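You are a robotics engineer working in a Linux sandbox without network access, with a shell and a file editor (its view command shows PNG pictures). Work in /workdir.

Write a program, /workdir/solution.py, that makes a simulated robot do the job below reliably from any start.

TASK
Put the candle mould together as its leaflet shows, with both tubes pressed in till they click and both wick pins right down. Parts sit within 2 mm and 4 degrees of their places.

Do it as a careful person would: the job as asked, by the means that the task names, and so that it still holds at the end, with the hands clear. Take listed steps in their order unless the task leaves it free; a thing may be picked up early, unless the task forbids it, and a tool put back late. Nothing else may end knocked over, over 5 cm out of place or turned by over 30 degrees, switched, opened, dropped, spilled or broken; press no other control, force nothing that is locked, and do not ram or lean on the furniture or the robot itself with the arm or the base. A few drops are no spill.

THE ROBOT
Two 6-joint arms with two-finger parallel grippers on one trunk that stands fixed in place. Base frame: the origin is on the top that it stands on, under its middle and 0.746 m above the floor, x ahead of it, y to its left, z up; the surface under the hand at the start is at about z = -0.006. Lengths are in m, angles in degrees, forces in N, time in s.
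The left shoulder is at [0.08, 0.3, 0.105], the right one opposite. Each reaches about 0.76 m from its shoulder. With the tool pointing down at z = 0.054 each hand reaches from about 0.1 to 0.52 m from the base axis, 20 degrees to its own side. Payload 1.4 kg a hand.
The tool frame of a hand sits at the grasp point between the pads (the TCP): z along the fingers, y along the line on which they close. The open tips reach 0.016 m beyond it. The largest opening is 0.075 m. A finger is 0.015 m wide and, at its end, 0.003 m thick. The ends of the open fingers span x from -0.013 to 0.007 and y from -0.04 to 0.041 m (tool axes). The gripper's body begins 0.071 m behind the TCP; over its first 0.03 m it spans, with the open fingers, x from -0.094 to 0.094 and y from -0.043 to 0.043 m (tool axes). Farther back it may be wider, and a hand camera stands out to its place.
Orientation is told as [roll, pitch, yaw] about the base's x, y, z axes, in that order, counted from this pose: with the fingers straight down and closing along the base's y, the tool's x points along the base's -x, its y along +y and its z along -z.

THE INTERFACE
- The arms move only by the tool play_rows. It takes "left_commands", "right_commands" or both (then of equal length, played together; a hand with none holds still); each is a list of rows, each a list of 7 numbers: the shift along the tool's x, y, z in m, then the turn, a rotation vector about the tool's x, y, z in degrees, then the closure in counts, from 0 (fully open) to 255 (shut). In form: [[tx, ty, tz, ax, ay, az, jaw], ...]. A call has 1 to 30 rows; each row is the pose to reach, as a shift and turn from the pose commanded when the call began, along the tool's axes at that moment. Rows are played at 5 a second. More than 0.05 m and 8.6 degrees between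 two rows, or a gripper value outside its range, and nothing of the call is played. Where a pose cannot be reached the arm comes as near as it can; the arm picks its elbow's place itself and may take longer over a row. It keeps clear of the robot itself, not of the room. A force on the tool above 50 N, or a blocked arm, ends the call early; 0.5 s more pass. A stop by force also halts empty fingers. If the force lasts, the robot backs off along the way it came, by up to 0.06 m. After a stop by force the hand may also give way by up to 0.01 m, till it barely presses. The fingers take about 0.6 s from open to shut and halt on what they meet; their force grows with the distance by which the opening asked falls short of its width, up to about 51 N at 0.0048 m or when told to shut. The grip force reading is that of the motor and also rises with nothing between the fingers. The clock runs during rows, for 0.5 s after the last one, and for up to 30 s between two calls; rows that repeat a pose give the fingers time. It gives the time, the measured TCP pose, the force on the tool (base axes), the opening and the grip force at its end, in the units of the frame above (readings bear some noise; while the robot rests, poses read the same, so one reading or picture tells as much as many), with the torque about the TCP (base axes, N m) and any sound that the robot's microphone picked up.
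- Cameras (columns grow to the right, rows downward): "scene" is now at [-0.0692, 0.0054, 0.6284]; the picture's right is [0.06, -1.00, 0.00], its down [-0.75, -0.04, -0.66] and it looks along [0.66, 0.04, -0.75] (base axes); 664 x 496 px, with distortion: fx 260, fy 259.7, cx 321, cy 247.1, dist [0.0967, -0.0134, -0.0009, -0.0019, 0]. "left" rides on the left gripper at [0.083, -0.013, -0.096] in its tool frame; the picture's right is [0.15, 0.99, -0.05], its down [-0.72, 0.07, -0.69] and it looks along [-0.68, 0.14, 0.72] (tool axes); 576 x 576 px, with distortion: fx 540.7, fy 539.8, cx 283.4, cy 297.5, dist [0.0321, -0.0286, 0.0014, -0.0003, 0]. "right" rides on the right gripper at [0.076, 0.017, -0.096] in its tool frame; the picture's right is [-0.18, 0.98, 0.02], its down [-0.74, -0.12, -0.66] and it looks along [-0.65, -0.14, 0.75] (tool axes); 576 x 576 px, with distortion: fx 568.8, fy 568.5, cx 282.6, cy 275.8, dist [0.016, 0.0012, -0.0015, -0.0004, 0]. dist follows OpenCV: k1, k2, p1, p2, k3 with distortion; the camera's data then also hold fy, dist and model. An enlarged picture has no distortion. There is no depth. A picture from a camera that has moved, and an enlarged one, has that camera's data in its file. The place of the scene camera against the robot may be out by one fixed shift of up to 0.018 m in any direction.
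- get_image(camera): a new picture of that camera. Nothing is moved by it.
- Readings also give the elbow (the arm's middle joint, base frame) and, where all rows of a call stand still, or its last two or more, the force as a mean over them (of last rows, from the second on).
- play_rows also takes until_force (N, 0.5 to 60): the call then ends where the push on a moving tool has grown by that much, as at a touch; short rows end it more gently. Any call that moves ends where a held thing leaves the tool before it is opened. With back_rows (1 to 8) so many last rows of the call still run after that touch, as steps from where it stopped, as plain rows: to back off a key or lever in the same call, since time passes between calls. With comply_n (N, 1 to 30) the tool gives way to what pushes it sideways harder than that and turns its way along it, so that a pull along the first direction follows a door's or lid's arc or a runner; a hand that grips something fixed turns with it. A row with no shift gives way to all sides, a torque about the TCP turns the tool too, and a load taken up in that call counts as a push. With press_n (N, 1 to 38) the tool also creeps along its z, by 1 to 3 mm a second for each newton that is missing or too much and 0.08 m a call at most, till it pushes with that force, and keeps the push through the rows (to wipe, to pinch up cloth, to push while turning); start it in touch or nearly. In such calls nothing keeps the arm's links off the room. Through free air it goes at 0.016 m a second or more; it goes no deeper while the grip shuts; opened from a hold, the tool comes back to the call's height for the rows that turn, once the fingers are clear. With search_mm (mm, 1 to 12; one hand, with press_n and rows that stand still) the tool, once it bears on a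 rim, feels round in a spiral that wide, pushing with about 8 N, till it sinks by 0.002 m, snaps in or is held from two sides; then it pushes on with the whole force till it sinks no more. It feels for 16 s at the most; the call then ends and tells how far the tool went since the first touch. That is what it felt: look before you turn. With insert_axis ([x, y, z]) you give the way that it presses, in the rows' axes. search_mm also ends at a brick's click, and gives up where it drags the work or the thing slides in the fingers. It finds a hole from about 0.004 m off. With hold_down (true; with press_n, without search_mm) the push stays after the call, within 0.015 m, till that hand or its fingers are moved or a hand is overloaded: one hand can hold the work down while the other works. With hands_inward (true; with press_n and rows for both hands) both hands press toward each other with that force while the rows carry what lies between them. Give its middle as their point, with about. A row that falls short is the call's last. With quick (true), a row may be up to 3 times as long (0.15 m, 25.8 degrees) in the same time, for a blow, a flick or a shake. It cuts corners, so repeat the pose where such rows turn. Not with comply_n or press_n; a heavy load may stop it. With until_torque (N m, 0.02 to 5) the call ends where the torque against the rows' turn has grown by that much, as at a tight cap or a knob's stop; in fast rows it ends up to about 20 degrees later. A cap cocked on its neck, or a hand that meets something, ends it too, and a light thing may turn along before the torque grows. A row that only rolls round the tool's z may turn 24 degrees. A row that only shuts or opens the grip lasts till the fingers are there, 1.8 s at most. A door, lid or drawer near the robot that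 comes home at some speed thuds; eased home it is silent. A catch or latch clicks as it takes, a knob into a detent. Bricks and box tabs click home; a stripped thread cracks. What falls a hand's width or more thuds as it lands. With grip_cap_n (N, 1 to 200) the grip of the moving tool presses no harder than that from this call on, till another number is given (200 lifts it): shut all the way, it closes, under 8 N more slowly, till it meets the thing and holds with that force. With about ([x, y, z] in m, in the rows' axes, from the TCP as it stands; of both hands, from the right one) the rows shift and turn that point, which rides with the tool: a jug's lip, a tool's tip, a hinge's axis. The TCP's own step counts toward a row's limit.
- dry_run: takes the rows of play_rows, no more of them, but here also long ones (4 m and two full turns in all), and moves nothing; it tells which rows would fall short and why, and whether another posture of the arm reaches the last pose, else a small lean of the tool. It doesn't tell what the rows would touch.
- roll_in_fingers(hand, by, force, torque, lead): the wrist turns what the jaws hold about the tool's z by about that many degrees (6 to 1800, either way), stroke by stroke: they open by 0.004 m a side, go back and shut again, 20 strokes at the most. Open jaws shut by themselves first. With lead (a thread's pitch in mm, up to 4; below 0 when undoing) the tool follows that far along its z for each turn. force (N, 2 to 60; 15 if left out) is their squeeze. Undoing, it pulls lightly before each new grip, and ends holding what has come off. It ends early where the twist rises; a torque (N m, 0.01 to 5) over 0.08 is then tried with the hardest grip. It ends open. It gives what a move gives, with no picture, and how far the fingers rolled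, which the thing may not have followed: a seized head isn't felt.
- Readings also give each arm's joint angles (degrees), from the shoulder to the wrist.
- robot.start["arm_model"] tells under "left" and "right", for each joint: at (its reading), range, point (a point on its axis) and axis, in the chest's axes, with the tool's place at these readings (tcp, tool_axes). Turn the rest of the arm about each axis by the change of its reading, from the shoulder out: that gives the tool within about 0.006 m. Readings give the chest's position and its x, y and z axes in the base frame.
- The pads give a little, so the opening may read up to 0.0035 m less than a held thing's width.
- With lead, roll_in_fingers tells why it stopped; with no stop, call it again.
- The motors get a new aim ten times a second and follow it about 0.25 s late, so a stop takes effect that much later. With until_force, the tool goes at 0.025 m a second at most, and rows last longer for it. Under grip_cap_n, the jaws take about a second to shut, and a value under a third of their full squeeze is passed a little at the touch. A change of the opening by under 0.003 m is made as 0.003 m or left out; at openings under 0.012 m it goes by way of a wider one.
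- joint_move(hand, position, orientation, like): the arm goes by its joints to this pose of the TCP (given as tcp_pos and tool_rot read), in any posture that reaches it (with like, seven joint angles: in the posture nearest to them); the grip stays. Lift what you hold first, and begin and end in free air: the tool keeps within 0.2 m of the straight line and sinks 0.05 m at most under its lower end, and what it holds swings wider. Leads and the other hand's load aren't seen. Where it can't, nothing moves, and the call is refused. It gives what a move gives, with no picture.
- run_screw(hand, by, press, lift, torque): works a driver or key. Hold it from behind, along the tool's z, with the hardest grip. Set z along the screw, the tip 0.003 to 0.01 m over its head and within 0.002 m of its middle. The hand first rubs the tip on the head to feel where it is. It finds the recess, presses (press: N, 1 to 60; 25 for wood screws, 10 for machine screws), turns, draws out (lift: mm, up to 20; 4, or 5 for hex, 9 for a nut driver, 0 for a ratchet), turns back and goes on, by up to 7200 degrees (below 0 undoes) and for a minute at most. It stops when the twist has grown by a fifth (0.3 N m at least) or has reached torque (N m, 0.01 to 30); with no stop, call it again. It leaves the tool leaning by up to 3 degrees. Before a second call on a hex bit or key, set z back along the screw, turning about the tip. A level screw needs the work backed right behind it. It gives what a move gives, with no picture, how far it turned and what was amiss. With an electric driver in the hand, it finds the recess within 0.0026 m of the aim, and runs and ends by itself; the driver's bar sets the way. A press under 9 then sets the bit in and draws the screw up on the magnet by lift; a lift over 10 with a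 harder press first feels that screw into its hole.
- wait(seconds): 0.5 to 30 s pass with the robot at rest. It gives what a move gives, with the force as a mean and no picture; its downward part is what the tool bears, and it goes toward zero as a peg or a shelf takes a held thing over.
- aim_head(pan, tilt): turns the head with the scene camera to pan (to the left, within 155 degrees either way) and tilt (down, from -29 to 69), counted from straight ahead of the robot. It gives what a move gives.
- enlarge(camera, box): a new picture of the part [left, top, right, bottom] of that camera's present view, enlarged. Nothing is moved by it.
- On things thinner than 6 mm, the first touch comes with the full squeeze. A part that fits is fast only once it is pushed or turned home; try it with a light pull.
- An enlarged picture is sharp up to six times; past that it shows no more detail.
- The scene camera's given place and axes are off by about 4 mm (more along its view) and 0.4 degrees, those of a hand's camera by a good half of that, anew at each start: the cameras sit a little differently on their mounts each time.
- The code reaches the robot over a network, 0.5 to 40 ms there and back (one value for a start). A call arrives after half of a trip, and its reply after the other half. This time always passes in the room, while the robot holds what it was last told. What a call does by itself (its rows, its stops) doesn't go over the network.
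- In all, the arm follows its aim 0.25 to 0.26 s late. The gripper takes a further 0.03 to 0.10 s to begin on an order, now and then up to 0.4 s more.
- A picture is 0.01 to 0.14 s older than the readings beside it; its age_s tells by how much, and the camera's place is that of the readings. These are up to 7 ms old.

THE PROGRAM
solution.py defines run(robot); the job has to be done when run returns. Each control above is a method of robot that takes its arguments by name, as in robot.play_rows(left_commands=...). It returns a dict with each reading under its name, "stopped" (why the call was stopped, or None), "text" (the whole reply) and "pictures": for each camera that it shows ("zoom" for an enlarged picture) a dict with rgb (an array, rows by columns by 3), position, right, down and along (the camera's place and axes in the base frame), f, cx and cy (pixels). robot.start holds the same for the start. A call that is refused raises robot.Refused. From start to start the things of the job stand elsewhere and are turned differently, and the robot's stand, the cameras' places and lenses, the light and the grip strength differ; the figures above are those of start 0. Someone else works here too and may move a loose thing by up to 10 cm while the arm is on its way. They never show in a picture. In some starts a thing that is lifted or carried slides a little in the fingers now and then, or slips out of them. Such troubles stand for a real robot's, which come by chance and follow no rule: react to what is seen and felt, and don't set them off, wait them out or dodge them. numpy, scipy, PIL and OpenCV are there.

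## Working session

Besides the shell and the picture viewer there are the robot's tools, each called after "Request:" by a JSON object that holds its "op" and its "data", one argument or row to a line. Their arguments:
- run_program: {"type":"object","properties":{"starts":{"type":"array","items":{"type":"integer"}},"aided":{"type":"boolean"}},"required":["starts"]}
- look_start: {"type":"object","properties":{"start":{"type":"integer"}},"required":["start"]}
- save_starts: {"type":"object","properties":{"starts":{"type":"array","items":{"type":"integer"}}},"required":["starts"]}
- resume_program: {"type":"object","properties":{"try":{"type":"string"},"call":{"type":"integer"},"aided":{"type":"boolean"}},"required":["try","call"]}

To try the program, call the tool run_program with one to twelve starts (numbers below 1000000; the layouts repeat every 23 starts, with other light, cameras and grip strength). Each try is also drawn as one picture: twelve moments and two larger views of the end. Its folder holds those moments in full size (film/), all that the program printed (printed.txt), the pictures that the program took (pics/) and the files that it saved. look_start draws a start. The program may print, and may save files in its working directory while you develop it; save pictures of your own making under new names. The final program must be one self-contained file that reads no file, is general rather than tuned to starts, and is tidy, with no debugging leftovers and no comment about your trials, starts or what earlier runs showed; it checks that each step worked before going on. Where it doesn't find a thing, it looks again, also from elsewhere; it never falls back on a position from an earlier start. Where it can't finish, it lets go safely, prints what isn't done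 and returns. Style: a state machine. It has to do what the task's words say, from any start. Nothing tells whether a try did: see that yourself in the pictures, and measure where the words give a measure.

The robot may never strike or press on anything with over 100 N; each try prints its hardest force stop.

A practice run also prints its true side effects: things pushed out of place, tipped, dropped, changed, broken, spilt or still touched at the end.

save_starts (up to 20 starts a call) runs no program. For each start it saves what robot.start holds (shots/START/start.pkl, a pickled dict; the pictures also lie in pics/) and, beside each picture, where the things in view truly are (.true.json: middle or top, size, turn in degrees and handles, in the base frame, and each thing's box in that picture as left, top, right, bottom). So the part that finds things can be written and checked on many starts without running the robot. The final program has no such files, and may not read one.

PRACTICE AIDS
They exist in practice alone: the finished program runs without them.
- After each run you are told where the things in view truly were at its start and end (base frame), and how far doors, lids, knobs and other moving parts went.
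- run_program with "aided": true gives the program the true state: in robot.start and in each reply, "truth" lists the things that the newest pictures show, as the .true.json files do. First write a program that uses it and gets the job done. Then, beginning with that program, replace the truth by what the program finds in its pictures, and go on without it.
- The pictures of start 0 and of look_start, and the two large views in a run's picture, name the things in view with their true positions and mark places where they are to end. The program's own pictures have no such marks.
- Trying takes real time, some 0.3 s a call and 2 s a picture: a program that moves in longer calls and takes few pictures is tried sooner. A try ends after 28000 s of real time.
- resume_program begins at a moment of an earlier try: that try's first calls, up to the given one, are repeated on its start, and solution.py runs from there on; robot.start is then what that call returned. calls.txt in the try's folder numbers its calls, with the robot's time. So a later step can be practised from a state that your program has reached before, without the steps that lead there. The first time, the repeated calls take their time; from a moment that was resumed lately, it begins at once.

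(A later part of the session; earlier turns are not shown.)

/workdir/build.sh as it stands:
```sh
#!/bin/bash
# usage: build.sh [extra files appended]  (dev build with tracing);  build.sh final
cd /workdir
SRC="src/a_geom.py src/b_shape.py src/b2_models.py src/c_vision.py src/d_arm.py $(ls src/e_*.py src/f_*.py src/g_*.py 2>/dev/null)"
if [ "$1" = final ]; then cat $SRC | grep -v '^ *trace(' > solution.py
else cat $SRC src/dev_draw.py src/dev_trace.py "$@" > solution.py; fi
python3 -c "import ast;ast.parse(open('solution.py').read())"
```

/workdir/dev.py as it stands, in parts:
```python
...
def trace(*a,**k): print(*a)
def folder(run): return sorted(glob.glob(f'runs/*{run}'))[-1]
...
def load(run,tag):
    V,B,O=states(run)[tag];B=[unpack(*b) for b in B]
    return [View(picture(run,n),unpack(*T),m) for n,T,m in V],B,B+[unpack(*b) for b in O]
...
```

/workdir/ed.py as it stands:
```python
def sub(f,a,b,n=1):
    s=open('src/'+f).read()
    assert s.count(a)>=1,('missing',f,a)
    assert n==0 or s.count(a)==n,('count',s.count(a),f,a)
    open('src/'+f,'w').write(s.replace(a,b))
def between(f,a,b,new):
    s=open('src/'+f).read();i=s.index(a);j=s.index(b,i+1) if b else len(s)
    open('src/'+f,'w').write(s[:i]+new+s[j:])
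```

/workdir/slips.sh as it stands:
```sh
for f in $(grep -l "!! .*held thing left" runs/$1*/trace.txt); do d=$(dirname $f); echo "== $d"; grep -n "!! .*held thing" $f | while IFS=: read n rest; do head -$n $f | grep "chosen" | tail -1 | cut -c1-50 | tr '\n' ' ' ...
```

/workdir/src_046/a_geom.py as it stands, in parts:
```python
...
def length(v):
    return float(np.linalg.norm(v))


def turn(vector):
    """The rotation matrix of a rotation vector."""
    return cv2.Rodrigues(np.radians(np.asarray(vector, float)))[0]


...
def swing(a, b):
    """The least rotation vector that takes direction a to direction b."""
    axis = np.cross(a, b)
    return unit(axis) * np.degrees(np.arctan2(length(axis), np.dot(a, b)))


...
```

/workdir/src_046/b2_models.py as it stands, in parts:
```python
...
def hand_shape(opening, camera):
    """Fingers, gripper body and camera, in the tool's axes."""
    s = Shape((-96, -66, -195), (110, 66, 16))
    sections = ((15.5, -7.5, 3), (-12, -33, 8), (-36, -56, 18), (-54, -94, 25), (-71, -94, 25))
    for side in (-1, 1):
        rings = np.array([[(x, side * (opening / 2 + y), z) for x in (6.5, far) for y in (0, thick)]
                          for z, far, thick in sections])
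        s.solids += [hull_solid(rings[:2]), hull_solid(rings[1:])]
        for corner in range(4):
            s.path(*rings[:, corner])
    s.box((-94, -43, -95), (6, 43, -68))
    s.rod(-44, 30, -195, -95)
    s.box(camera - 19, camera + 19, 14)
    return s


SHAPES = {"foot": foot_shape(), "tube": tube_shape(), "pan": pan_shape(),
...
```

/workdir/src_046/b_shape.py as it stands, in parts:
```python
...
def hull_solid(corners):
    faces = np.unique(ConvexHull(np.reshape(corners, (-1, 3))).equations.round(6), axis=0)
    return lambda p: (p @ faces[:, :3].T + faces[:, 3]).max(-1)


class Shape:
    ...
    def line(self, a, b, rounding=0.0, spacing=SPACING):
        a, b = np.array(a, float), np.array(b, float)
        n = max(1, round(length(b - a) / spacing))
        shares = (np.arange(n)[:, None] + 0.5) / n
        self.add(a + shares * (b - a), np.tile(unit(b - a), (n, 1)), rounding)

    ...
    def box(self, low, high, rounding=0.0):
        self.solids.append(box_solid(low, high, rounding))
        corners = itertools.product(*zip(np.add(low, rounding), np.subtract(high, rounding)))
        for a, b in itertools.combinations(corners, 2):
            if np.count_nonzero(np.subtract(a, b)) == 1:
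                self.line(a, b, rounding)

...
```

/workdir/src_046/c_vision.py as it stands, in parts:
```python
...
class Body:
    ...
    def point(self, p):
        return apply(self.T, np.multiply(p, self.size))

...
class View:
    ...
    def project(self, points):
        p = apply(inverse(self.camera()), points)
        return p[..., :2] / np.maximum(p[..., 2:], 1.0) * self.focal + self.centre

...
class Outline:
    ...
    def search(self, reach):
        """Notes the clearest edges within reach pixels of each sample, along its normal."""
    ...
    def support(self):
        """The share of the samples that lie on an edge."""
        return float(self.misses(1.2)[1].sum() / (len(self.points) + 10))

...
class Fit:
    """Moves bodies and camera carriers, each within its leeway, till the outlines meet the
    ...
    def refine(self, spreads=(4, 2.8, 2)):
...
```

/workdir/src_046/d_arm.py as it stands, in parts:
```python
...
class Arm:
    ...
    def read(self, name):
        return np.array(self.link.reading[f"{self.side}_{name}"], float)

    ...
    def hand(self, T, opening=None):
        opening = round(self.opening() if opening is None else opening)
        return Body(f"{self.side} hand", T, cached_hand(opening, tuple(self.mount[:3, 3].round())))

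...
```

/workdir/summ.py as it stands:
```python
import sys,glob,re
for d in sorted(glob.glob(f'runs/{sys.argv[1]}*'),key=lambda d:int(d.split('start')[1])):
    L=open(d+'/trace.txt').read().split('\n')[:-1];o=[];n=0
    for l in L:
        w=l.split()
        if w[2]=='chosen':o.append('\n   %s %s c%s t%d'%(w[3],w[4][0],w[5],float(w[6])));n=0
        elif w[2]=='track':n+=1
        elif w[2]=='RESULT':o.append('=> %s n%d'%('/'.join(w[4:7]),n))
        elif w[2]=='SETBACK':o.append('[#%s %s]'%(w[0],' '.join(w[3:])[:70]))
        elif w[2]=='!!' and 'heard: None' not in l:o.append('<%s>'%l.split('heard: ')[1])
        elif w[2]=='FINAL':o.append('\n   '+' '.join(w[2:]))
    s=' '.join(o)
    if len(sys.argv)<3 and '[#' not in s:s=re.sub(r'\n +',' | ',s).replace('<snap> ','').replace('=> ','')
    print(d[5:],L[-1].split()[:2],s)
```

Request:
{"op": "run_program", "data": {
  "starts": [336,340,303,319,13,8]
}}

```text
start 336: the program ran to its end; ended at 799 s after 468 calls; force stops 0; side effects: none; picture: runs/046_start336/film.png
truly, at the start (base frame, m): candle mould foot middle [0.261, 0.03, 0.011], turned -94.0 degrees; copper pouring pan middle [0.424, 0.122, 0.009], turned -97.0 degrees; wooden wick bridge middle [0.164, -0.124, 0.007], turned 25.0 degrees; wick pin middle [0.418, -0.013, 0.06], turned -110.0 degrees; wick pin middle [0.402, -0.057, 0.06], turned -110.0 degrees; tin mould tube middle [0.24, 0.182, 0.036], turned -70.0 degrees; tin mould tube middle [0.299, 0.187, 0.036], turned -101.0 degrees; escape wheel middle [0.374, -0.273, 0.037], turned -101.0 degrees; blue steel anchor middle [0.356, -0.364, 0.036], turned -101.0 degrees; minute wheel middle [0.287, -0.255, 0.037], turned -101.0 degrees; small wheel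 middle [0.27, -0.35, 0.037], turned -101.0 degrees; peg board middle [0.266, -0.3, 0.014], turned -101.0 degrees; great wheel middle [0.18, -0.284, 0.037], turned -101.0 degrees; clockwork leaflet middle [0.487, -0.554, 0.122], turned -99.0 degrees; wick pin block middle [0.412, -0.034, 0.017], turned -20.0 degrees; clock back plate middle [0.232, -0.509, 0.06], turned -110.0 degrees
truly, at the end (base frame, m): candle mould foot middle [0.261, 0.03, 0.011], turned -94.0 degrees; copper pouring pan middle [0.261, 0.03, 0.091], turned -94.0 degrees; wooden wick bridge middle [0.261, 0.03, 0.097], turned -94.0 degrees; wick pin middle [0.258, -0.002, 0.069], turned -52.0 degrees; wick pin middle [0.263, 0.062, 0.069], turned -159.0 degrees; tin mould tube middle [0.259, -0.001, 0.049], turned -106.0 degrees; tin mould tube middle [0.263, 0.062, 0.049], turned -132.0 degrees; small wheel middle [0.27, -0.35, 0.037], turned -101.0 degrees; clock back plate middle [0.232, -0.509, 0.06], turned -110.0 degrees; blue steel anchor middle [0.356, -0.364, 0.036], turned -101.0 degrees; peg board middle [0.266, -0.3, 0.014], turned -101.0 degrees; great wheel middle [0.18, -0.284, 0.037], turned -101.0 degrees; minute wheel middle [0.287, -0.255, 0.037], turned -101.0 degrees; escape wheel middle [0.374, -0.273, 0.037], turned -101.0 degrees; clockwork leaflet middle [0.487, -0.554, 0.122], turned -99.0 degrees; clock dial middle [0.252, -0.707, 0.004], turned -79.0 degrees
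The candle mould is put together.

start 340: the program ran to its end; ended at 764 s after 435 calls; force stops 0; side effects: none; picture: runs/046_start340/film.png
truly, at the start (base frame, m): candle mould foot middle [0.294, 0.144, 0.007], turned -92.0 degrees; copper pouring pan middle [0.426, 0.204, 0.005], turned -112.0 degrees; wooden wick bridge middle [0.274, -0.039, 0.003], turned 6.0 degrees; wick pin middle [0.417, 0.073, 0.057], turned -103.0 degrees; wick pin middle [0.406, 0.027, 0.057], turned -103.0 degrees; tin mould tube middle [0.299, 0.261, 0.033], turned -81.0 degrees; tin mould tube middle [0.222, 0.284, 0.033], turned -90.0 degrees; small wheel middle [0.38, -0.27, 0.032], turned -88.0 degrees; blue steel anchor middle [0.466, -0.265, 0.033], turned -88.0 degrees; peg board middle [0.366, -0.223, 0.01], turned -88.0 degrees; minute wheel middle [0.377, -0.176, 0.032], turned -88.0 degrees; escape wheel middle [0.463, -0.174, 0.032], turned -88.0 degrees; great wheel middle [0.281, -0.226, 0.032], turned -88.0 degrees; clock back plate middle [0.309, -0.435, 0.053], turned -98.0 degrees; candle mould leaflet middle [0.611, 0.163, 0.131], turned -86.0 degrees; wick pin block middle [0.41, 0.051, 0.014], turned -13.0 degrees
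truly, at the end (base frame, m): candle mould foot middle [0.294, 0.144, 0.007], turned -92.0 degrees; copper pouring pan middle [0.294, 0.144, 0.089], turned 88.0 degrees; wooden wick bridge middle [0.293, 0.145, 0.096], turned -92.0 degrees; wick pin middle [0.292, 0.112, 0.066], turned 179.0 degrees; wick pin middle [0.294, 0.177, 0.066], turned -74.0 degrees; tin mould tube middle [0.295, 0.177, 0.047], turned -80.0 degrees; tin mould tube middle [0.293, 0.112, 0.047], turned -166.0 degrees; clock back plate middle [0.309, -0.435, 0.053], turned -98.0 degrees; small wheel middle [0.38, -0.27, 0.032], turned -88.0 degrees; great wheel middle [0.281, -0.226, 0.032], turned -88.0 degrees; clock dial middle [0.439, -0.619, 0.0], turned -67.0 degrees; blue steel anchor middle [0.466, -0.265, 0.033], turned -88.0 degrees; peg board middle [0.366, -0.223, 0.01], turned -88.0 degrees; minute wheel middle [0.377, -0.176, 0.032], turned -88.0 degrees; escape wheel middle [0.463, -0.174, 0.032], turned -88.0 degrees; clockwork leaflet middle [0.637, -0.418, 0.131], turned -88.0 degrees
The candle mould is put together.

start 303: the program ran to its end; ended at 772 s after 446 calls; force stops 0; side effects: none; picture: runs/046_start303/film.png
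truly, at the start (base frame, m): candle mould foot middle [0.339, 0.05, 0.01], turned -75.0 degrees; copper pouring pan middle [0.471, 0.198, 0.008], turned -92.0 degrees; wooden wick bridge middle [0.212, -0.085, 0.006], turned -12.0 degrees; wick pin middle [0.447, -0.014, 0.066], turned -103.0 degrees; wick pin middle [0.436, -0.066, 0.066], turned -103.0 degrees; tin mould tube middle [0.227, 0.136, 0.04], turned -125.0 degrees; tin mould tube middle [0.35, 0.306, 0.04], turned -83.0 degrees; blue steel anchor middle [0.39, -0.33, 0.032], turned -100.0 degrees; escape wheel middle [0.406, -0.244, 0.032], turned -100.0 degrees; small wheel middle [0.309, -0.317, 0.032], turned -100.0 degrees; minute wheel middle [0.324, -0.228, 0.032], turned -100.0 degrees; peg board middle [0.305, -0.271, 0.011], turned -100.0 degrees; great wheel middle [0.224, -0.257, 0.032], turned -100.0 degrees; clock back plate middle [0.305, -0.473, 0.052], turned -101.0 degrees; clockwork leaflet middle [0.53, -0.518, 0.124], turned -100.0 degrees; wick pin block middle [0.444, -0.038, 0.018], turned -13.0 degrees
truly, at the end (base frame, m): candle mould foot middle [0.339, 0.05, 0.01], turned -75.0 degrees; copper pouring pan middle [0.338, 0.05, 0.102], turned -75.0 degrees; wooden wick bridge middle [0.339, 0.05, 0.109], turned -75.0 degrees; wick pin middle [0.348, 0.015, 0.076], turned -162.0 degrees; wick pin middle [0.329, 0.085, 0.076], turned -148.0 degrees; tin mould tube middle [0.348, 0.015, 0.054], turned -165.0 degrees; tin mould tube middle [0.33, 0.084, 0.054], turned -109.0 degrees; clock back plate middle [0.305, -0.473, 0.052], turned -101.0 degrees; small wheel middle [0.309, -0.317, 0.032], turned -100.0 degrees; blue steel anchor middle [0.39, -0.33, 0.032],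 turned -100.0 degrees; great wheel middle [0.224, -0.257, 0.032], turned -100.0 degrees; peg board middle [0.305, -0.271, 0.011], turned -100.0 degrees; clock dial middle [0.303, -0.657, 0.002], turned -127.0 degrees; minute wheel middle [0.324, -0.228, 0.032], turned -100.0 degrees; clockwork leaflet middle [0.53, -0.518, 0.124], turned -100.0 degrees; escape wheel middle [0.406, -0.244, 0.032], turned -100.0 degrees
The candle mould is put together.

start 319: the program ran to its end; ended at 812 s after 474 calls; force stops 0; side effects: none; picture: runs/046_start319/film.png
truly, at the start (base frame, m): candle mould foot middle [0.345, 0.043, 0.01], turned -97.0 degrees; copper pouring pan middle [0.437, 0.207, 0.008], turned -116.0 degrees; wooden wick bridge middle [0.177, -0.035, 0.006], turned 33.0 degrees; wick pin middle [0.47, 0.111, 0.059], turned -107.0 degrees; wick pin middle [0.456, 0.066, 0.059], turned -107.0 degrees; tin mould tube middle [0.341, 0.197, 0.036], turned -82.0 degrees; tin mould tube middle [0.271, 0.167, 0.036], turned -87.0 degrees; blue steel anchor middle [0.424, -0.299, 0.034], turned -95.0 degrees; small wheel middle [0.335, -0.293, 0.036], turned -95.0 degrees; escape wheel middle [0.433, -0.206, 0.036], turned -95.0 degrees; minute wheel middle [0.344, -0.196, 0.036], turned -95.0 degrees; peg board middle [0.327, -0.244, 0.014], turned -95.0 degrees; great wheel middle [0.239, -0.236, 0.036], turned -95.0 degrees; clock back plate middle [0.276, -0.448, 0.054], turned -86.0 degrees; wick pin block middle [0.465, 0.09, 0.017], turned -17.0 degrees; clockwork leaflet middle [0.572, -0.471, 0.138], turned -95.0 degrees
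truly, at the end (base frame, m): candle mould foot middle [0.345, 0.043, 0.01], turned -97.0 degrees; copper pouring pan middle [0.346, 0.044, 0.09], turned 83.0 degrees; wooden wick bridge middle [0.346, 0.043, 0.097], turned 83.0 degrees; wick pin middle [0.349, 0.074, 0.068], turned -173.0 degrees; wick pin middle [0.342, 0.012, 0.068], turned -53.0 degrees; tin mould tube middle [0.342, 0.012, 0.049], turned -102.0 degrees; tin mould tube middle [0.349, 0.075, 0.049], turned -31.0 degrees; clock back plate middle [0.276, -0.448, 0.054], turned -86.0 degrees; small wheel middle [0.335, -0.293, 0.036], turned -95.0 degrees; great wheel middle [0.239, -0.236, 0.036], turned -95.0 degrees; clock dial middle [0.313, -0.635, 0.003], turned -104.0 degrees; blue steel anchor middle [0.424, -0.299, 0.034], turned -95.0 degrees; peg board middle [0.327, -0.244, 0.014], turned -95.0 degrees; minute wheel middle [0.344, -0.196, 0.036], turned -95.0 degrees; clockwork leaflet middle [0.572, -0.471, 0.138], turned -95.0 degrees; escape wheel middle [0.433, -0.206, 0.036], turned -95.0 degrees
Setback in enter: the tube isn't seen at the mould
Setback in inspect: the tube hasn't clicked
Setback in grasp: the left hand doesn't see the pan
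The candle mould is put together.

start 13: the program ran to its end; ended at 747 s after 426 calls; force stops 0; side effects: none; picture: runs/046_start13/film.png
truly, at the start (base frame, m): candle mould foot middle [0.236, 0.112, 0.011], turned -94.0 degrees; copper pouring pan middle [0.398, 0.259, 0.009], turned -82.0 degrees; wooden wick bridge middle [0.17, -0.068, 0.007], turned -38.0 degrees; wick pin middle [0.344, 0.105, 0.065], turned -85.0 degrees; wick pin middle [0.348, 0.055, 0.065], turned -85.0 degrees; tin mould tube middle [0.308, 0.231, 0.039], turned -81.0 degrees; tin mould tube middle [0.224, 0.233, 0.039], turned -98.0 degrees; blue steel anchor middle [0.393, -0.286, 0.036], turned -93.0 degrees; small wheel middle [0.307, -0.283, 0.035], turned -93.0 degrees; escape wheel middle [0.399, -0.196, 0.035], turned -93.0 degrees; minute wheel middle [0.313, -0.189, 0.035], turned -93.0 degrees; peg board middle [0.298, -0.235, 0.013], turned -93.0 degrees; clockwork leaflet middle [0.544, -0.455, 0.127], turned -94.0 degrees; clock back plate middle [0.287, -0.45, 0.053], turned -94.0 degrees; great wheel middle [0.212, -0.23, 0.035], turned -93.0 degrees; candle mould leaflet middle [0.569, 0.129, 0.127], turned -92.0 degrees
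truly, at the end (base frame, m): candle mould foot middle [0.236, 0.112, 0.011], turned -94.0 degrees; copper pouring pan middle [0.237, 0.112, 0.098], turned -94.0 degrees; wooden wick bridge middle [0.237, 0.112, 0.106], turned -94.0 degrees; wick pin middle [0.234, 0.077, 0.074], turned -164.0 degrees; wick pin middle [0.238, 0.146, 0.074], turned -133.0 degrees; tin mould tube middle [0.239, 0.146, 0.053], turned -95.0 degrees; tin mould tube middle [0.234, 0.077, 0.053], turned -144.0 degrees; clock back plate middle [0.287, -0.45, 0.053], turned -94.0 degrees; small wheel middle [0.307, -0.283, 0.035], turned -93.0 degrees; blue steel anchor middle [0.393, -0.286, 0.036], turned -93.0 degrees; clock dial middle [0.307, -0.64, 0.003], turned -48.0 degrees; great wheel middle [0.212, -0.23, 0.035], turned -93.0 degrees; clockwork leaflet middle [0.544, -0.455, 0.127], turned -94.0 degrees; peg board middle [0.298, -0.235, 0.013], turned -93.0 degrees; minute wheel middle [0.313, -0.189, 0.035], turned -93.0 degrees; escape wheel middle [0.399, -0.196, 0.035], turned -93.0 degrees
The candle mould is put together.

start 8: the program ran to its end; ended at 773 s after 446 calls; force stops 0; side effects: none; picture: runs/046_start8/film.png
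truly, at the start (base frame, m): candle mould foot middle [0.26, 0.041, 0.013], turned -100.0 degrees; copper pouring pan middle [0.439, 0.19, 0.011], turned -86.0 degrees; wooden wick bridge middle [0.193, -0.071, 0.009], turned -43.0 degrees; wick pin middle [0.374, 0.029, 0.068], turned -81.0 degrees; wick pin middle [0.384, -0.021, 0.068], turned -81.0 degrees; tin mould tube middle [0.309, 0.198, 0.042], turned -109.0 degrees; tin mould tube middle [0.332, 0.264, 0.042], turned -126.0 degrees; escape wheel middle [0.376, -0.251, 0.035], turned -108.0 degrees; blue steel anchor middle [0.349, -0.334, 0.034], turned -108.0 degrees; minute wheel middle [0.297, -0.224, 0.035], turned -108.0 degrees; small wheel middle [0.27, -0.311, 0.035], turned -108.0 degrees; peg board middle [0.272, -0.264, 0.014], turned -108.0 degrees; great wheel middle [0.194, -0.239, 0.035], turned -108.0 degrees; clockwork leaflet middle [0.48, -0.533, 0.126], turned -102.0 degrees; clock back plate middle [0.232, -0.478, 0.062], turned -110.0 degrees; wick pin block middle [0.38, 0.003, 0.02], turned 9.0 degrees
truly, at the end (base frame, m): candle mould foot middle [0.26, 0.041, 0.013], turned -100.0 degrees; copper pouring pan middle [0.26, 0.041, 0.103], turned -100.0 degrees; wooden wick bridge middle [0.26, 0.041, 0.111], turned -100.0 degrees; wick pin middle [0.266, 0.076, 0.078], turned -152.0 degrees; wick pin middle [0.254, 0.006, 0.078], turned -51.0 degrees; tin mould tube middle [0.266, 0.076, 0.056], turned -56.0 degrees; tin mould tube middle [0.254, 0.006, 0.056], turned 153.0 degrees; clock back plate middle [0.232, -0.478, 0.062], turned -110.0 degrees; small wheel middle [0.27, -0.311, 0.035], turned -108.0 degrees; blue steel anchor middle [0.349, -0.334, 0.034],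 turned -108.0 degrees; clockwork leaflet middle [0.48, -0.533, 0.126], turned -102.0 degrees; peg board middle [0.272, -0.264, 0.014], turned -108.0 degrees; great wheel middle [0.194, -0.239, 0.035], turned -108.0 degrees; minute wheel middle [0.297, -0.224, 0.035], turned -108.0 degrees; escape wheel middle [0.376, -0.251, 0.035], turned -108.0 degrees; clock dial middle [0.224, -0.688, 0.004], turned -107.0 degrees
The candle mould is put together.
```

```bash
cd /workdir; python3 summ.py 046; bash slips.sh 046; n=$(grep -n "isn't seen" runs/046_start319/trace.txt | head -1 | cut -d: -f1); sed -n "$((n-22)),$((n+16))p" runs/046_start319/trace.txt | cut -c1-150
```

```text
046_start8 ['446', '1241']  | tube l c2.66 t10 0.21/-0.48/0.25 n5  | tube l c3.12 t10 0.24/-0.31/0.16 n4  | pan l c3.92 t8 0.27/-0.47/0.24 n4  | bridge l c5.11 t16 0.75/0.12/0.36 n7  | pin r c4.60 t32 0.92/-0.36/0.20 n15  | pin l c5.10 t32 0.57/-0.89/0.26 n9  | FINAL [tube 0.23 -0.48 0.23] [tube 0.24 -0.31 0.14] [pan 0.27 -0.17 0.12] [bridge 0.75 0.25 0.18] [pin 0.80 -0.53 0.72] [pin 0.57 -0.89 0.26]
046_start13 ['426', '1121']  | tube l c2.67 t10 0.29/-0.04/0.09 n6  | tube l c3.35 t10 0.25/-0.08/0.14 n6  | pan l c3.56 t0 0.52/-0.07/0.09 n5  | bridge l c5.49 t16 0.51/0.28/0.37 n5  | pin l c4.53 t32 0.81/-0.62/0.53 n9  | pin l c4.61 t32 0.85/-0.59/0.13 n9  | FINAL [tube 0.30 -0.04 0.13] [tube 0.25 -0.08 0.15] [pan 0.52 0.05 0.09] [bridge 0.55 0.53 0.19] [pin 0.25 -0.42 1.15] [pin 0.85 -0.59 0.13]
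046_start303 ['446', '1307']  | tube l c2.49 t10 0.18/0.15/0.11 n5  | tube l c3.33 t10 0.26/0.10/0.23 n6  | pan l c3.78 t8 0.95/-0.03/0.14 n7  | bridge l c4.39 t16 0.83/0.57/0.47 n7  | pin l c4.59 t32 0.79/-0.41/0.90 n12  | pin l c4.72 t38 0.56/-0.35/0.38 n10  | FINAL [tube 0.19 0.15 0.09] [tube 0.27 0.09 0.18] [pan 0.83 0.23 0.19] [bridge 0.82 0.73 0.66] [pin 0.60 -0.47 0.62] [pin 0.56 -0.35 0.38]
046_start319 ['474', '1196'] 
   tube l c2.52 t10 [#108 the tube isn't seen at the mould] => 0.13/0.89/0.08 n9 [#115 the tube hasn't clicked] 
   tube! r c1.24 t8 <snap> => 0.22/0.25/0.03 n1 
   tube l c3.18 t10 <snap> => 0.13/0.13/0.06 n4 
   pan l c3.99 t8 [#214 the left hand doesn't see the pan] 
   pan l c4.29 t16 => 0.33/0.08/0.13 n5 
   bridge r c5.06 t16 => 1.64/0.65/0.27 n4 
   pin r c4.43 t32 => 0.40/0.23/0.31 n10 
   pin l c4.37 t32 => 0.31/-0.49/0.10 n9 
   FINAL [tube 0.22 0.25 0.09] [tube 0.12 0.13 0.11] [pan 0.97 0.30 0.09] [bridge 0.55 0.66 0.23] [pin 0.77 -0.44 0.33] [pin 0.31 -0.49 0.10]
046_start336 ['468', '1238']  | tube l c2.63 t10 0.14/0.07/0.04 n5  | tube l c2.76 t10 0.15/-0.07/0.10 n4  | pan l c3.53 t0 0.49/0.13/0.19 n4  | bridge l c6.15 t8 0.39/0.37/0.34 n10  | pin r c4.06 t26 0.19/-0.35/0.82 n14  | pin l c3.97 t26 0.75/-0.46/0.25 n11  | FINAL [tube 0.16 0.07 0.10] [tube 0.16 -0.07 0.15] [pan 0.32 0.17 0.20] [bridge 0.11 0.62 0.24] [pin 0.24 -0.39 0.70] [pin 0.74 -0.46 0.24]
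046_start340 ['435', '1198']  | tube l c2.82 t10 0.17/0.03/0.14 n4  | tube l c2.92 t10 0.26/-0.20/0.18 n5  | pan l c3.90 t0 0.23/-0.16/0.35 n4  | bridge l c4.70 t0 0.71/0.35/0.73 n8  | pin l c4.38 t32 0.78/-0.56/0.45 n10  | pin l c4.38 t26 0.80/-0.41/0.49 n12  | FINAL [tube 0.18 0.03 0.25] [tube 0.28 -0.20 0.14] [pan 0.57 -0.11 0.40] [bridge 0.66 0.29 0.49] [pin 0.83 -0.39 0.91] [pin 0.79 -0.41 0.50]
  91  250       nudge [ 0.47 -1.    1.17 -0.05 -0.21 -0.32] [ 0.    0.   -0.2   0.    0.    0.39] [ 0.08 -0.16 -0.16 -0.01  0.08  0.44]
  92  250       expect 0.85 14.20 0.22
  94  252       register left 0.76 258 [ 1.25 -1.12  1.05  0.28  0.27  0.08]
  95  253       register right 0.69 280 [ 4.13 -4.85  5.56  0.79 -0.45 -0.53]
  95  253 track tube 0.51 [0.32 0.67 0.49] [99 133 60] <035>
  95  253    misfit tube [-1.04 -0.01] 14.62 [-0.15  0.12  0.  ] F [-1.2  1.2 -1.1]
  95  253       nudge [ 1.04  0.01  0.05  0.15 -0.12 -0.  ] [0.   0.   0.   0.   0.51 1.44] [-0.02 -0.13 -0.25 -0.23 -0.02  0.33]
  96  255       nudge [-0.8  -0.    0.15  0.08  0.39 -1.34] [ 0.    0.    0.    0.   -0.45 -1.43] [ 0.   -0.01 -0.21  0.13  0.12  0.48]
  97  256       nudge [ 0.92 -0.56 -0.14  0.05 -0.09 -0.02] [ 0.    0.    0.   -0.23  0.   -0.33] [ 0.01 -0.03 -0.01 -0.26 -0.15 -0.45]
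  98  257       expect 0.17 14.32 0.22
 100  258       register left 0.77 258 [ 0.99 -1.11  1.3   0.3   0.25  0.13]
 101  259       register right 0.69 279 [ 4.13 -4.9   5.58  0.8  -0.45 -0.53]
 101  259 track tube 0.51 [0.33 0.67 0.48] [103 133 59] <036>
 101  260    misfit tube [-0.13 -0.11] 14.60 [-0.25 -0.08  0.  ] F [ 1.3  0.3 -0.4]
 101  260 == enter
 102  261       expect 0.89 4.10 0.27
 104  263       register left 0.81 228 [ 1.34 -0.89  1.15  0.34  0.3   0.24]
 105  265       register right 0.68 263 [ 3.66 -4.29  5.03  0.85 -0.45 -0.62]
 105  266 track tube 0.42 [0.26 0.55 0.42] [95 116 36] <037>
 107  269       register left 0.81 228 [ 1.4  -0.92  1.14  0.34  0.31  0.23]
 108  270       register right 0.67 263 [ 3.52 -4.16  4.81  0.88 -0.44 -0.66]
 108  271 track tube 0.30 [0.24 0.4  0.15] [94 116 35] <038>
 108  271 SETBACK the tube isn't seen at the mould
 108  271 == recover
 109  273 == release
 112  277 == inspect
 112  277       expect 0.96 4.09 0.27
 114  279       register left 0.84 223 [ 1.14 -1.04  1.23  0.19  0.22  0.4 ]
 115  280       register right 0.64 263 [ 2.21  0.7   1.41  1.1  -0.64 -0.69]
 115  282 track tube 0.65 [0.65 0.42 0.82] [100 137 199] <039>
 115  282    misfit tube [0.13 0.03] 0.89 [ 0.06  0.05 -0.  ] F [-1.   0.4 -0.9]
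 115  282 RESULT tube 0.13 0.89 0.08
 115  282 SETBACK the tube hasn't clicked
 115  282 == recover
 119  285 == survey
 119  285 travel right 1 -0.02 [52.90 101.67] [-39.78 -15.93  84.74  79.08  87.47   2.64]
 121  289       arrived [ 0.06 -0.17  0.02 -0.12 -0.02  0.14] [-0.21 -0.33 -0.3   0.09  0.24  0.16] [0. 0. 0. 0. 0. 0.]
 121  289 travel left 1 -0.01 [39.40 149.09] [-39.58 -16.03  85.35  80.91  91.63   1.46]
 122  291       arrived [-0.09 -0.15  0.22 -0.27 -0.17 -0.13] [-0.06 -0.35  0.07  0.23 -0.01 -0.17] [0. 0. 0. 0. 0. 0.]
```

```bash
cd /workdir && python3 dev.py 046_start319 37p; grep -h "track " runs/03[347]*/trace.txt runs/046*/trace.txt | awk '{k=$4; s=$5; n[k]++; if(s<0.5) a[k]++; if(s<0.46) b[k]++; if(s<0.42) c[k]++} END{for(k in n) print k,n[k],a[k]+0,b[k]+0,c[k]+0}'; grep -H "track " runs/03[347]*/trace.txt runs/046*/trace.txt | awk '$5<0.48' | cut -c6-110
```

```text
pan 179 1 1 0
pin 808 6 3 1
tube 343 4 2 1
bridge 231 0 0 0
```

View /workdir/v/a.jpg

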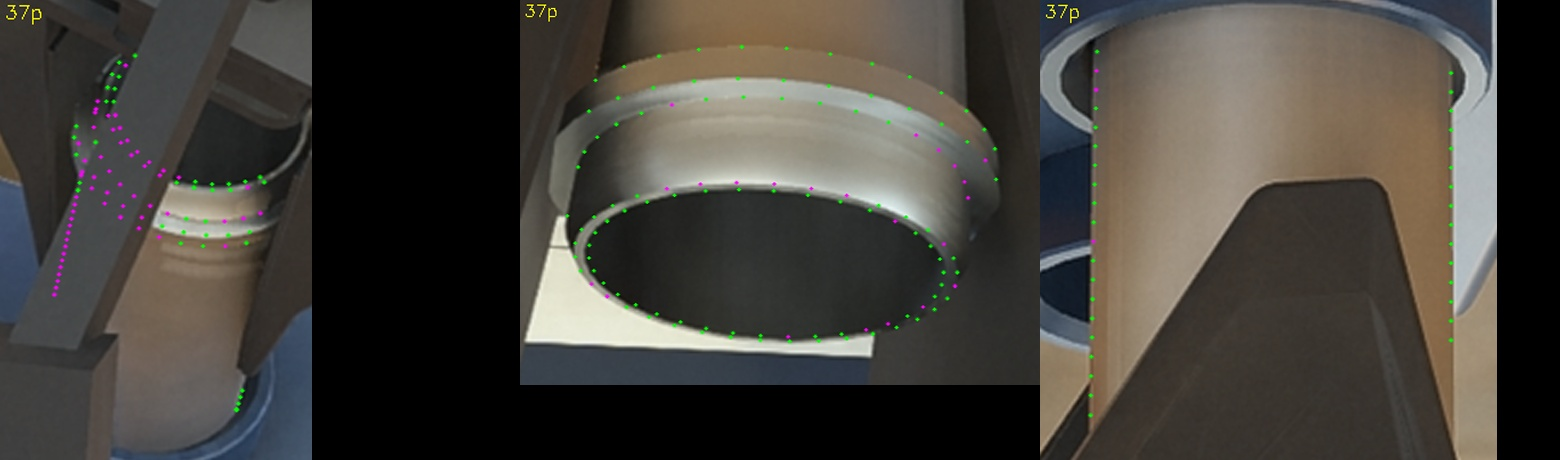

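```bash
cd /workdir && cat > t_strut.py <<'E'
exec(open('dev.py').read().split('if __name__')[0])
import re
def strut(cam,root,end,h):
    a=np.array(root,float);b=cam+end
    R=turn(swing(X,b-a));L=length(b-a)
    C=np.array(list(itertools.product((0,L),(-h,h),(-h,h))))
    return C@R.T+a,[(i,j) for i in range(8) for j in range(i) if np.count_nonzero(C[i]-C[j])==1]
ims=[];root=eval(sys.argv[1]);back=float(sys.argv[2]);h=float(sys.argv[3])
for run in('046_start319','046_start8','046_start340'):
    tag=[int(re.search(r'<(\d+)>',l)[1]) for l in open(folder(run)+'/trace.txt') if 'track tube' in l][2]
    V,B,O=load(run,tag);hand=[o for o in O if o.kind=='left hand'][0];m=V[1].mount
    print(m[:3,3],m[:3,2])
    for v in(V[0],V[2]):
        im=v.rgb.copy();C,E=strut(m[:3,3],root,-m[:3,2]*back,h);P=v.project(hand.point(C)).round().astype(int)
        for i,j in E:cv2.line(im,P[i].tolist(),P[j].tolist(),(255,0,0),1)
        ims.append(cv2.resize(im,(500,int(500*im.shape[0]/im.shape[1]))))
cv2.imwrite('v/a.jpg',np.hstack([np.vstack(ims[i:i+2]) for i in(0,2,4)])[...,::-1])
E
python3 t_strut.py 0,0,-100 15 6
```

```text
[ 78.21 -15.67 -91.34] [-0.6   0.16  0.78]
[ 82.21 -21.1  -97.34] [-0.66  0.08  0.75]
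[  86.25  -21.15 -104.82] [-0.69  0.15  0.71]
```

View /workdir/v/a.jpg

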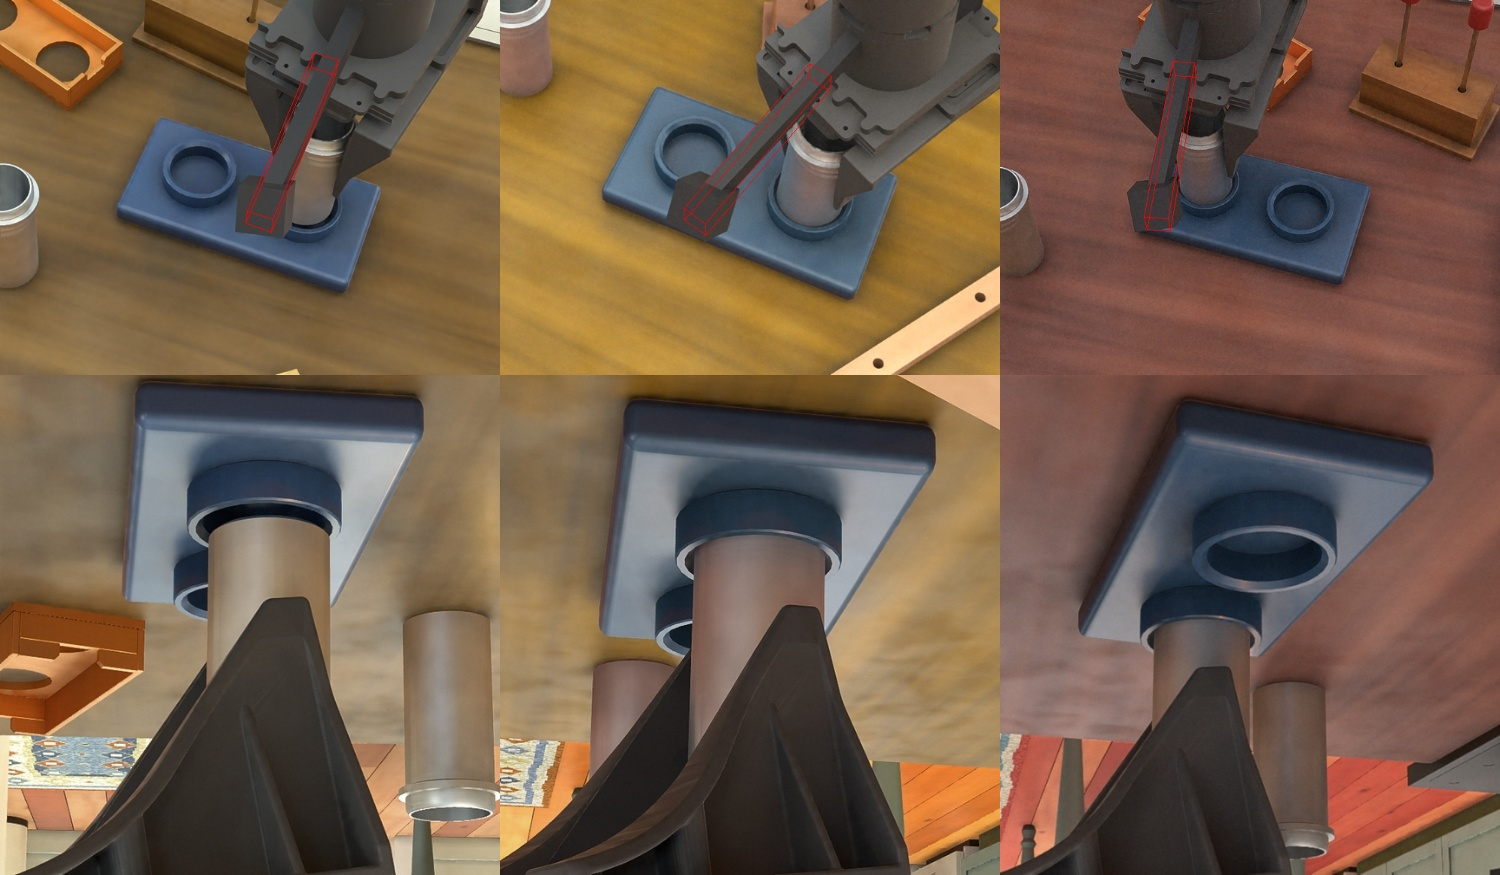

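```bash
cd /workdir && python3 - <<'E'
from ed import *
sub('b2_models.py','''    """Fingers, gripper body and camera, in the tool's axes."""''','''    """Fingers, gripper body, and the camera on its bracket, in the tool's axes."""''')
sub('b2_models.py','''    s.box(camera - 19, camera + 19, 14)
''','''    s.box(camera - 19, camera + 19, 14)
    square = np.array(list(itertools.product((0,), (-6.5, 6.5), (-6.5, 6.5))))
    s.solids.append(hull_solid([square + (0, 0, -100), square + camera + (10, 0, -11)]))
''')
E
cat > t_strut2.py <<'E'
exec(open('dev.py').read().split('if __name__')[0])
import re
rows=[]
for d in sorted(glob.glob('runs/046*')):
    for l in open(d+'/trace.txt'):
        w=l.split()
        if len(w)>4 and w[2]=='track': rows.append((float(w[4]),d[5:],int(re.search(r'<(\d+)>',l)[1]),w[3],re.findall(r'\[.*?\]',l)))
for s,run,tag,k,a in sorted(rows)[:14]:
    V,B,O=load(run,tag);p=B[-1]
    f=Fit([(v,p) for v in V],{p:(4,4)},O);r=f.refine()
    print(run,tag,k,s,*a,'->',round(r,2),np.array(list(f.support.values())),list(f.count.values()))
E
OMP_NUM_THREADS=1 python3 t_strut2.py
```

```text
046_start319 38 tube 0.3 [0.24 0.4  0.15] [94 116 35] -> 0.57 [0.45 0.61 0.56] [32, 114, 35]
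046_start319 37 tube 0.42 [0.26 0.55 0.42] [95 116 36] -> 0.56 [0.42 0.61 0.54] [36, 116, 35]
046_start319 31 tube 0.49 [0.3  0.65 0.46] [100 133 59] -> 0.58 [0.54 0.65 0.47] [46, 133, 59]
046_start319 32 tube 0.51 [0.3  0.69 0.45] [101 133 59] -> 0.61 [0.52 0.71 0.46] [44, 132, 59]
046_start319 34 tube 0.51 [0.31 0.68 0.46] [100 133 59] -> 0.6 [0.54 0.69 0.45] [39, 133, 60]
046_start319 35 tube 0.51 [0.32 0.67 0.49] [99 133 60] -> 0.59 [0.47 0.68 0.48] [37, 133, 60]
046_start319 36 tube 0.51 [0.33 0.67 0.48] [103 133 59] -> 0.59 [0.5  0.68 0.46] [39, 133, 60]
046_start319 135 pin 0.51 [0.   0.53 0.53] [1 30 28] -> 0.54 [0.   0.53 0.58] [1, 30, 32]
046_start319 33 tube 0.52 [0.31 0.7  0.46] [102 131 58] -> 0.6 [0.51 0.69 0.47] [40, 130, 58]
046_start336 104 pin 0.53 [0.   0.5  0.57] [0 33 50] -> 0.56 [0.   0.44 0.66] [0, 32, 49]
046_start319 134 pin 0.54 [0.   0.51 0.62] [3 32 39] -> 0.55 [0.   0.52 0.63] [3, 32, 39]
046_start319 136 pin 0.55 [0.   0.53 0.6 ] [1 30 32] -> 0.55 [0.   0.53 0.59] [1, 30, 33]
046_start13 122 pin 0.56 [0.32 0.53 0.63] [5 35 40] -> 0.6 [0.27 0.54 0.69] [4, 36, 45]
046_start340 104 pin 0.56 [0.33 0.6  0.58] [7 33 21] -> 0.57 [0.33 0.6  0.61] [7, 31, 21]
```

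```bash
cd /workdir; export OMP_NUM_THREADS=1; timeout 570 python3 sim.py 0 11
```

```text
1 0  ok 69s 1471 
0 0  ok 79s 1439 
3 0  ok 74s 1470 
2 0  ok 96s 1520 
4 0  ok 78s 1479 
5 0  ok 87s 1506 
6 0  ok 84s 1502 
7 0  ok 73s 1381 
8 0  ok 75s 1478 
9 0  ok 74s 1442 
10 0  ok 71s 1500 
11 0  ok 70s 1446 
```

```bash
cd /workdir && export OMP_NUM_THREADS=1; timeout 570 python3 sim.py 12 22
```

```text
13 0  ok 76s 1430 
12 0  ok 77s 1462 
15 0  ok 74s 1513 
14 0  ok 82s 1413 
16 0  ok 68s 1420 
17 0  ok 70s 1459 
18 0  ok 61s 1463 
19 0  ok 66s 1442 
20 0  ok 72s 1437 
21 0  ok 72s 1434 {'minute wheel': (14, 'grasp:bridge')}
22 0  ok 57s 1428 
```

```bash
cd /workdir && ./build.sh final && python3 lint.py; cat lint.py | head -30; awk 'length>100' solution.py | head; grep -n -i -E "trace|pickle|open\(|start [0-9]|trial|debug|todo|truth" solution.py; python3 -m pyflakes solution.py 2>&1 | head
```

```text
blank 28 def unit(v):
blank 113 def box_solid(low, high, round
blank 336 class Body:
blank 743 class Setback(Exception):
False 2256
import ast,re,sys
src=open('solution.py').read();t=ast.parse(src);L=src.split('\n')
for i,l in enumerate(L):
    if len(l)>100: print('long',i+1)
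    if l!=l.rstrip(): print('trailing',i+1)
    if re.match(r'(def|class|@|# -----)',l) and not re.match(r'(@|#)',L[i-1]) and not(L[i-1]==L[i-2]=='' and L[i-3]!=''): print('blank',i+1,l[:30])
loads={n.id for n in ast.walk(t) if isinstance(n,ast.Name) and isinstance(n.ctx,ast.Load)}
attrs={n.attr for n in ast.walk(t) if isinstance(n,ast.Attribute) and isinstance(n.ctx,ast.Load)}
for n in ast.walk(t):
    if isinstance(n,(ast.FunctionDef,ast.ClassDef)) and n.name not in loads|attrs and not n.name.startswith('__'): print('unused def',n.name)
    if isinstance(n,ast.Attribute) and isinstance(n.ctx,ast.Store) and n.attr not in attrs: print('unused attr',n.attr)
    if isinstance(n,ast.FunctionDef):
        l={m.id for m in ast.walk(n) if isinstance(m,ast.Name) and isinstance(m.ctx,ast.Load)}
        st={m.id for m in ast.walk(n) if isinstance(m,ast.Name) and isinstance(m.ctx,ast.Store)}|{a.arg for a in n.args.args}
        u=st-l-{'_'}
        if u: print('unused in',n.name,u)
for n in t.body:
    if isinstance(n,ast.Assign):
        for m in ast.walk(n):
            if isinstance(m,ast.Name) and isinstance(m.ctx,ast.Store) and m.id not in loads: print('unused global',m.id)
    if isinstance(n,(ast.Import,ast.ImportFrom)):
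        for a in n.names:
            if (a.asname or a.name) not in loads: print('unused import',a.name)
print('trace' in src, len(L))
651:        trials = [[]] + sum(guesses, [])
652:        trials += [a[0] + b[0] for a, b in itertools.combinations(filter(None, guesses), 2)]
654:        for outlines in trials:
python3.13: No module named pyflakes
```

```bash
cd /workdir && sed -i 's/\btrials\b/matches/g' src/c_vision.py && ./build.sh final && python3 lint.py | tail -1 && rm -rf src_047 && cp -r src src_047 && md5sum solution.py
```

```text
False 2256
eafde0d691dda1fcd69d87517970650c  solution.py
```

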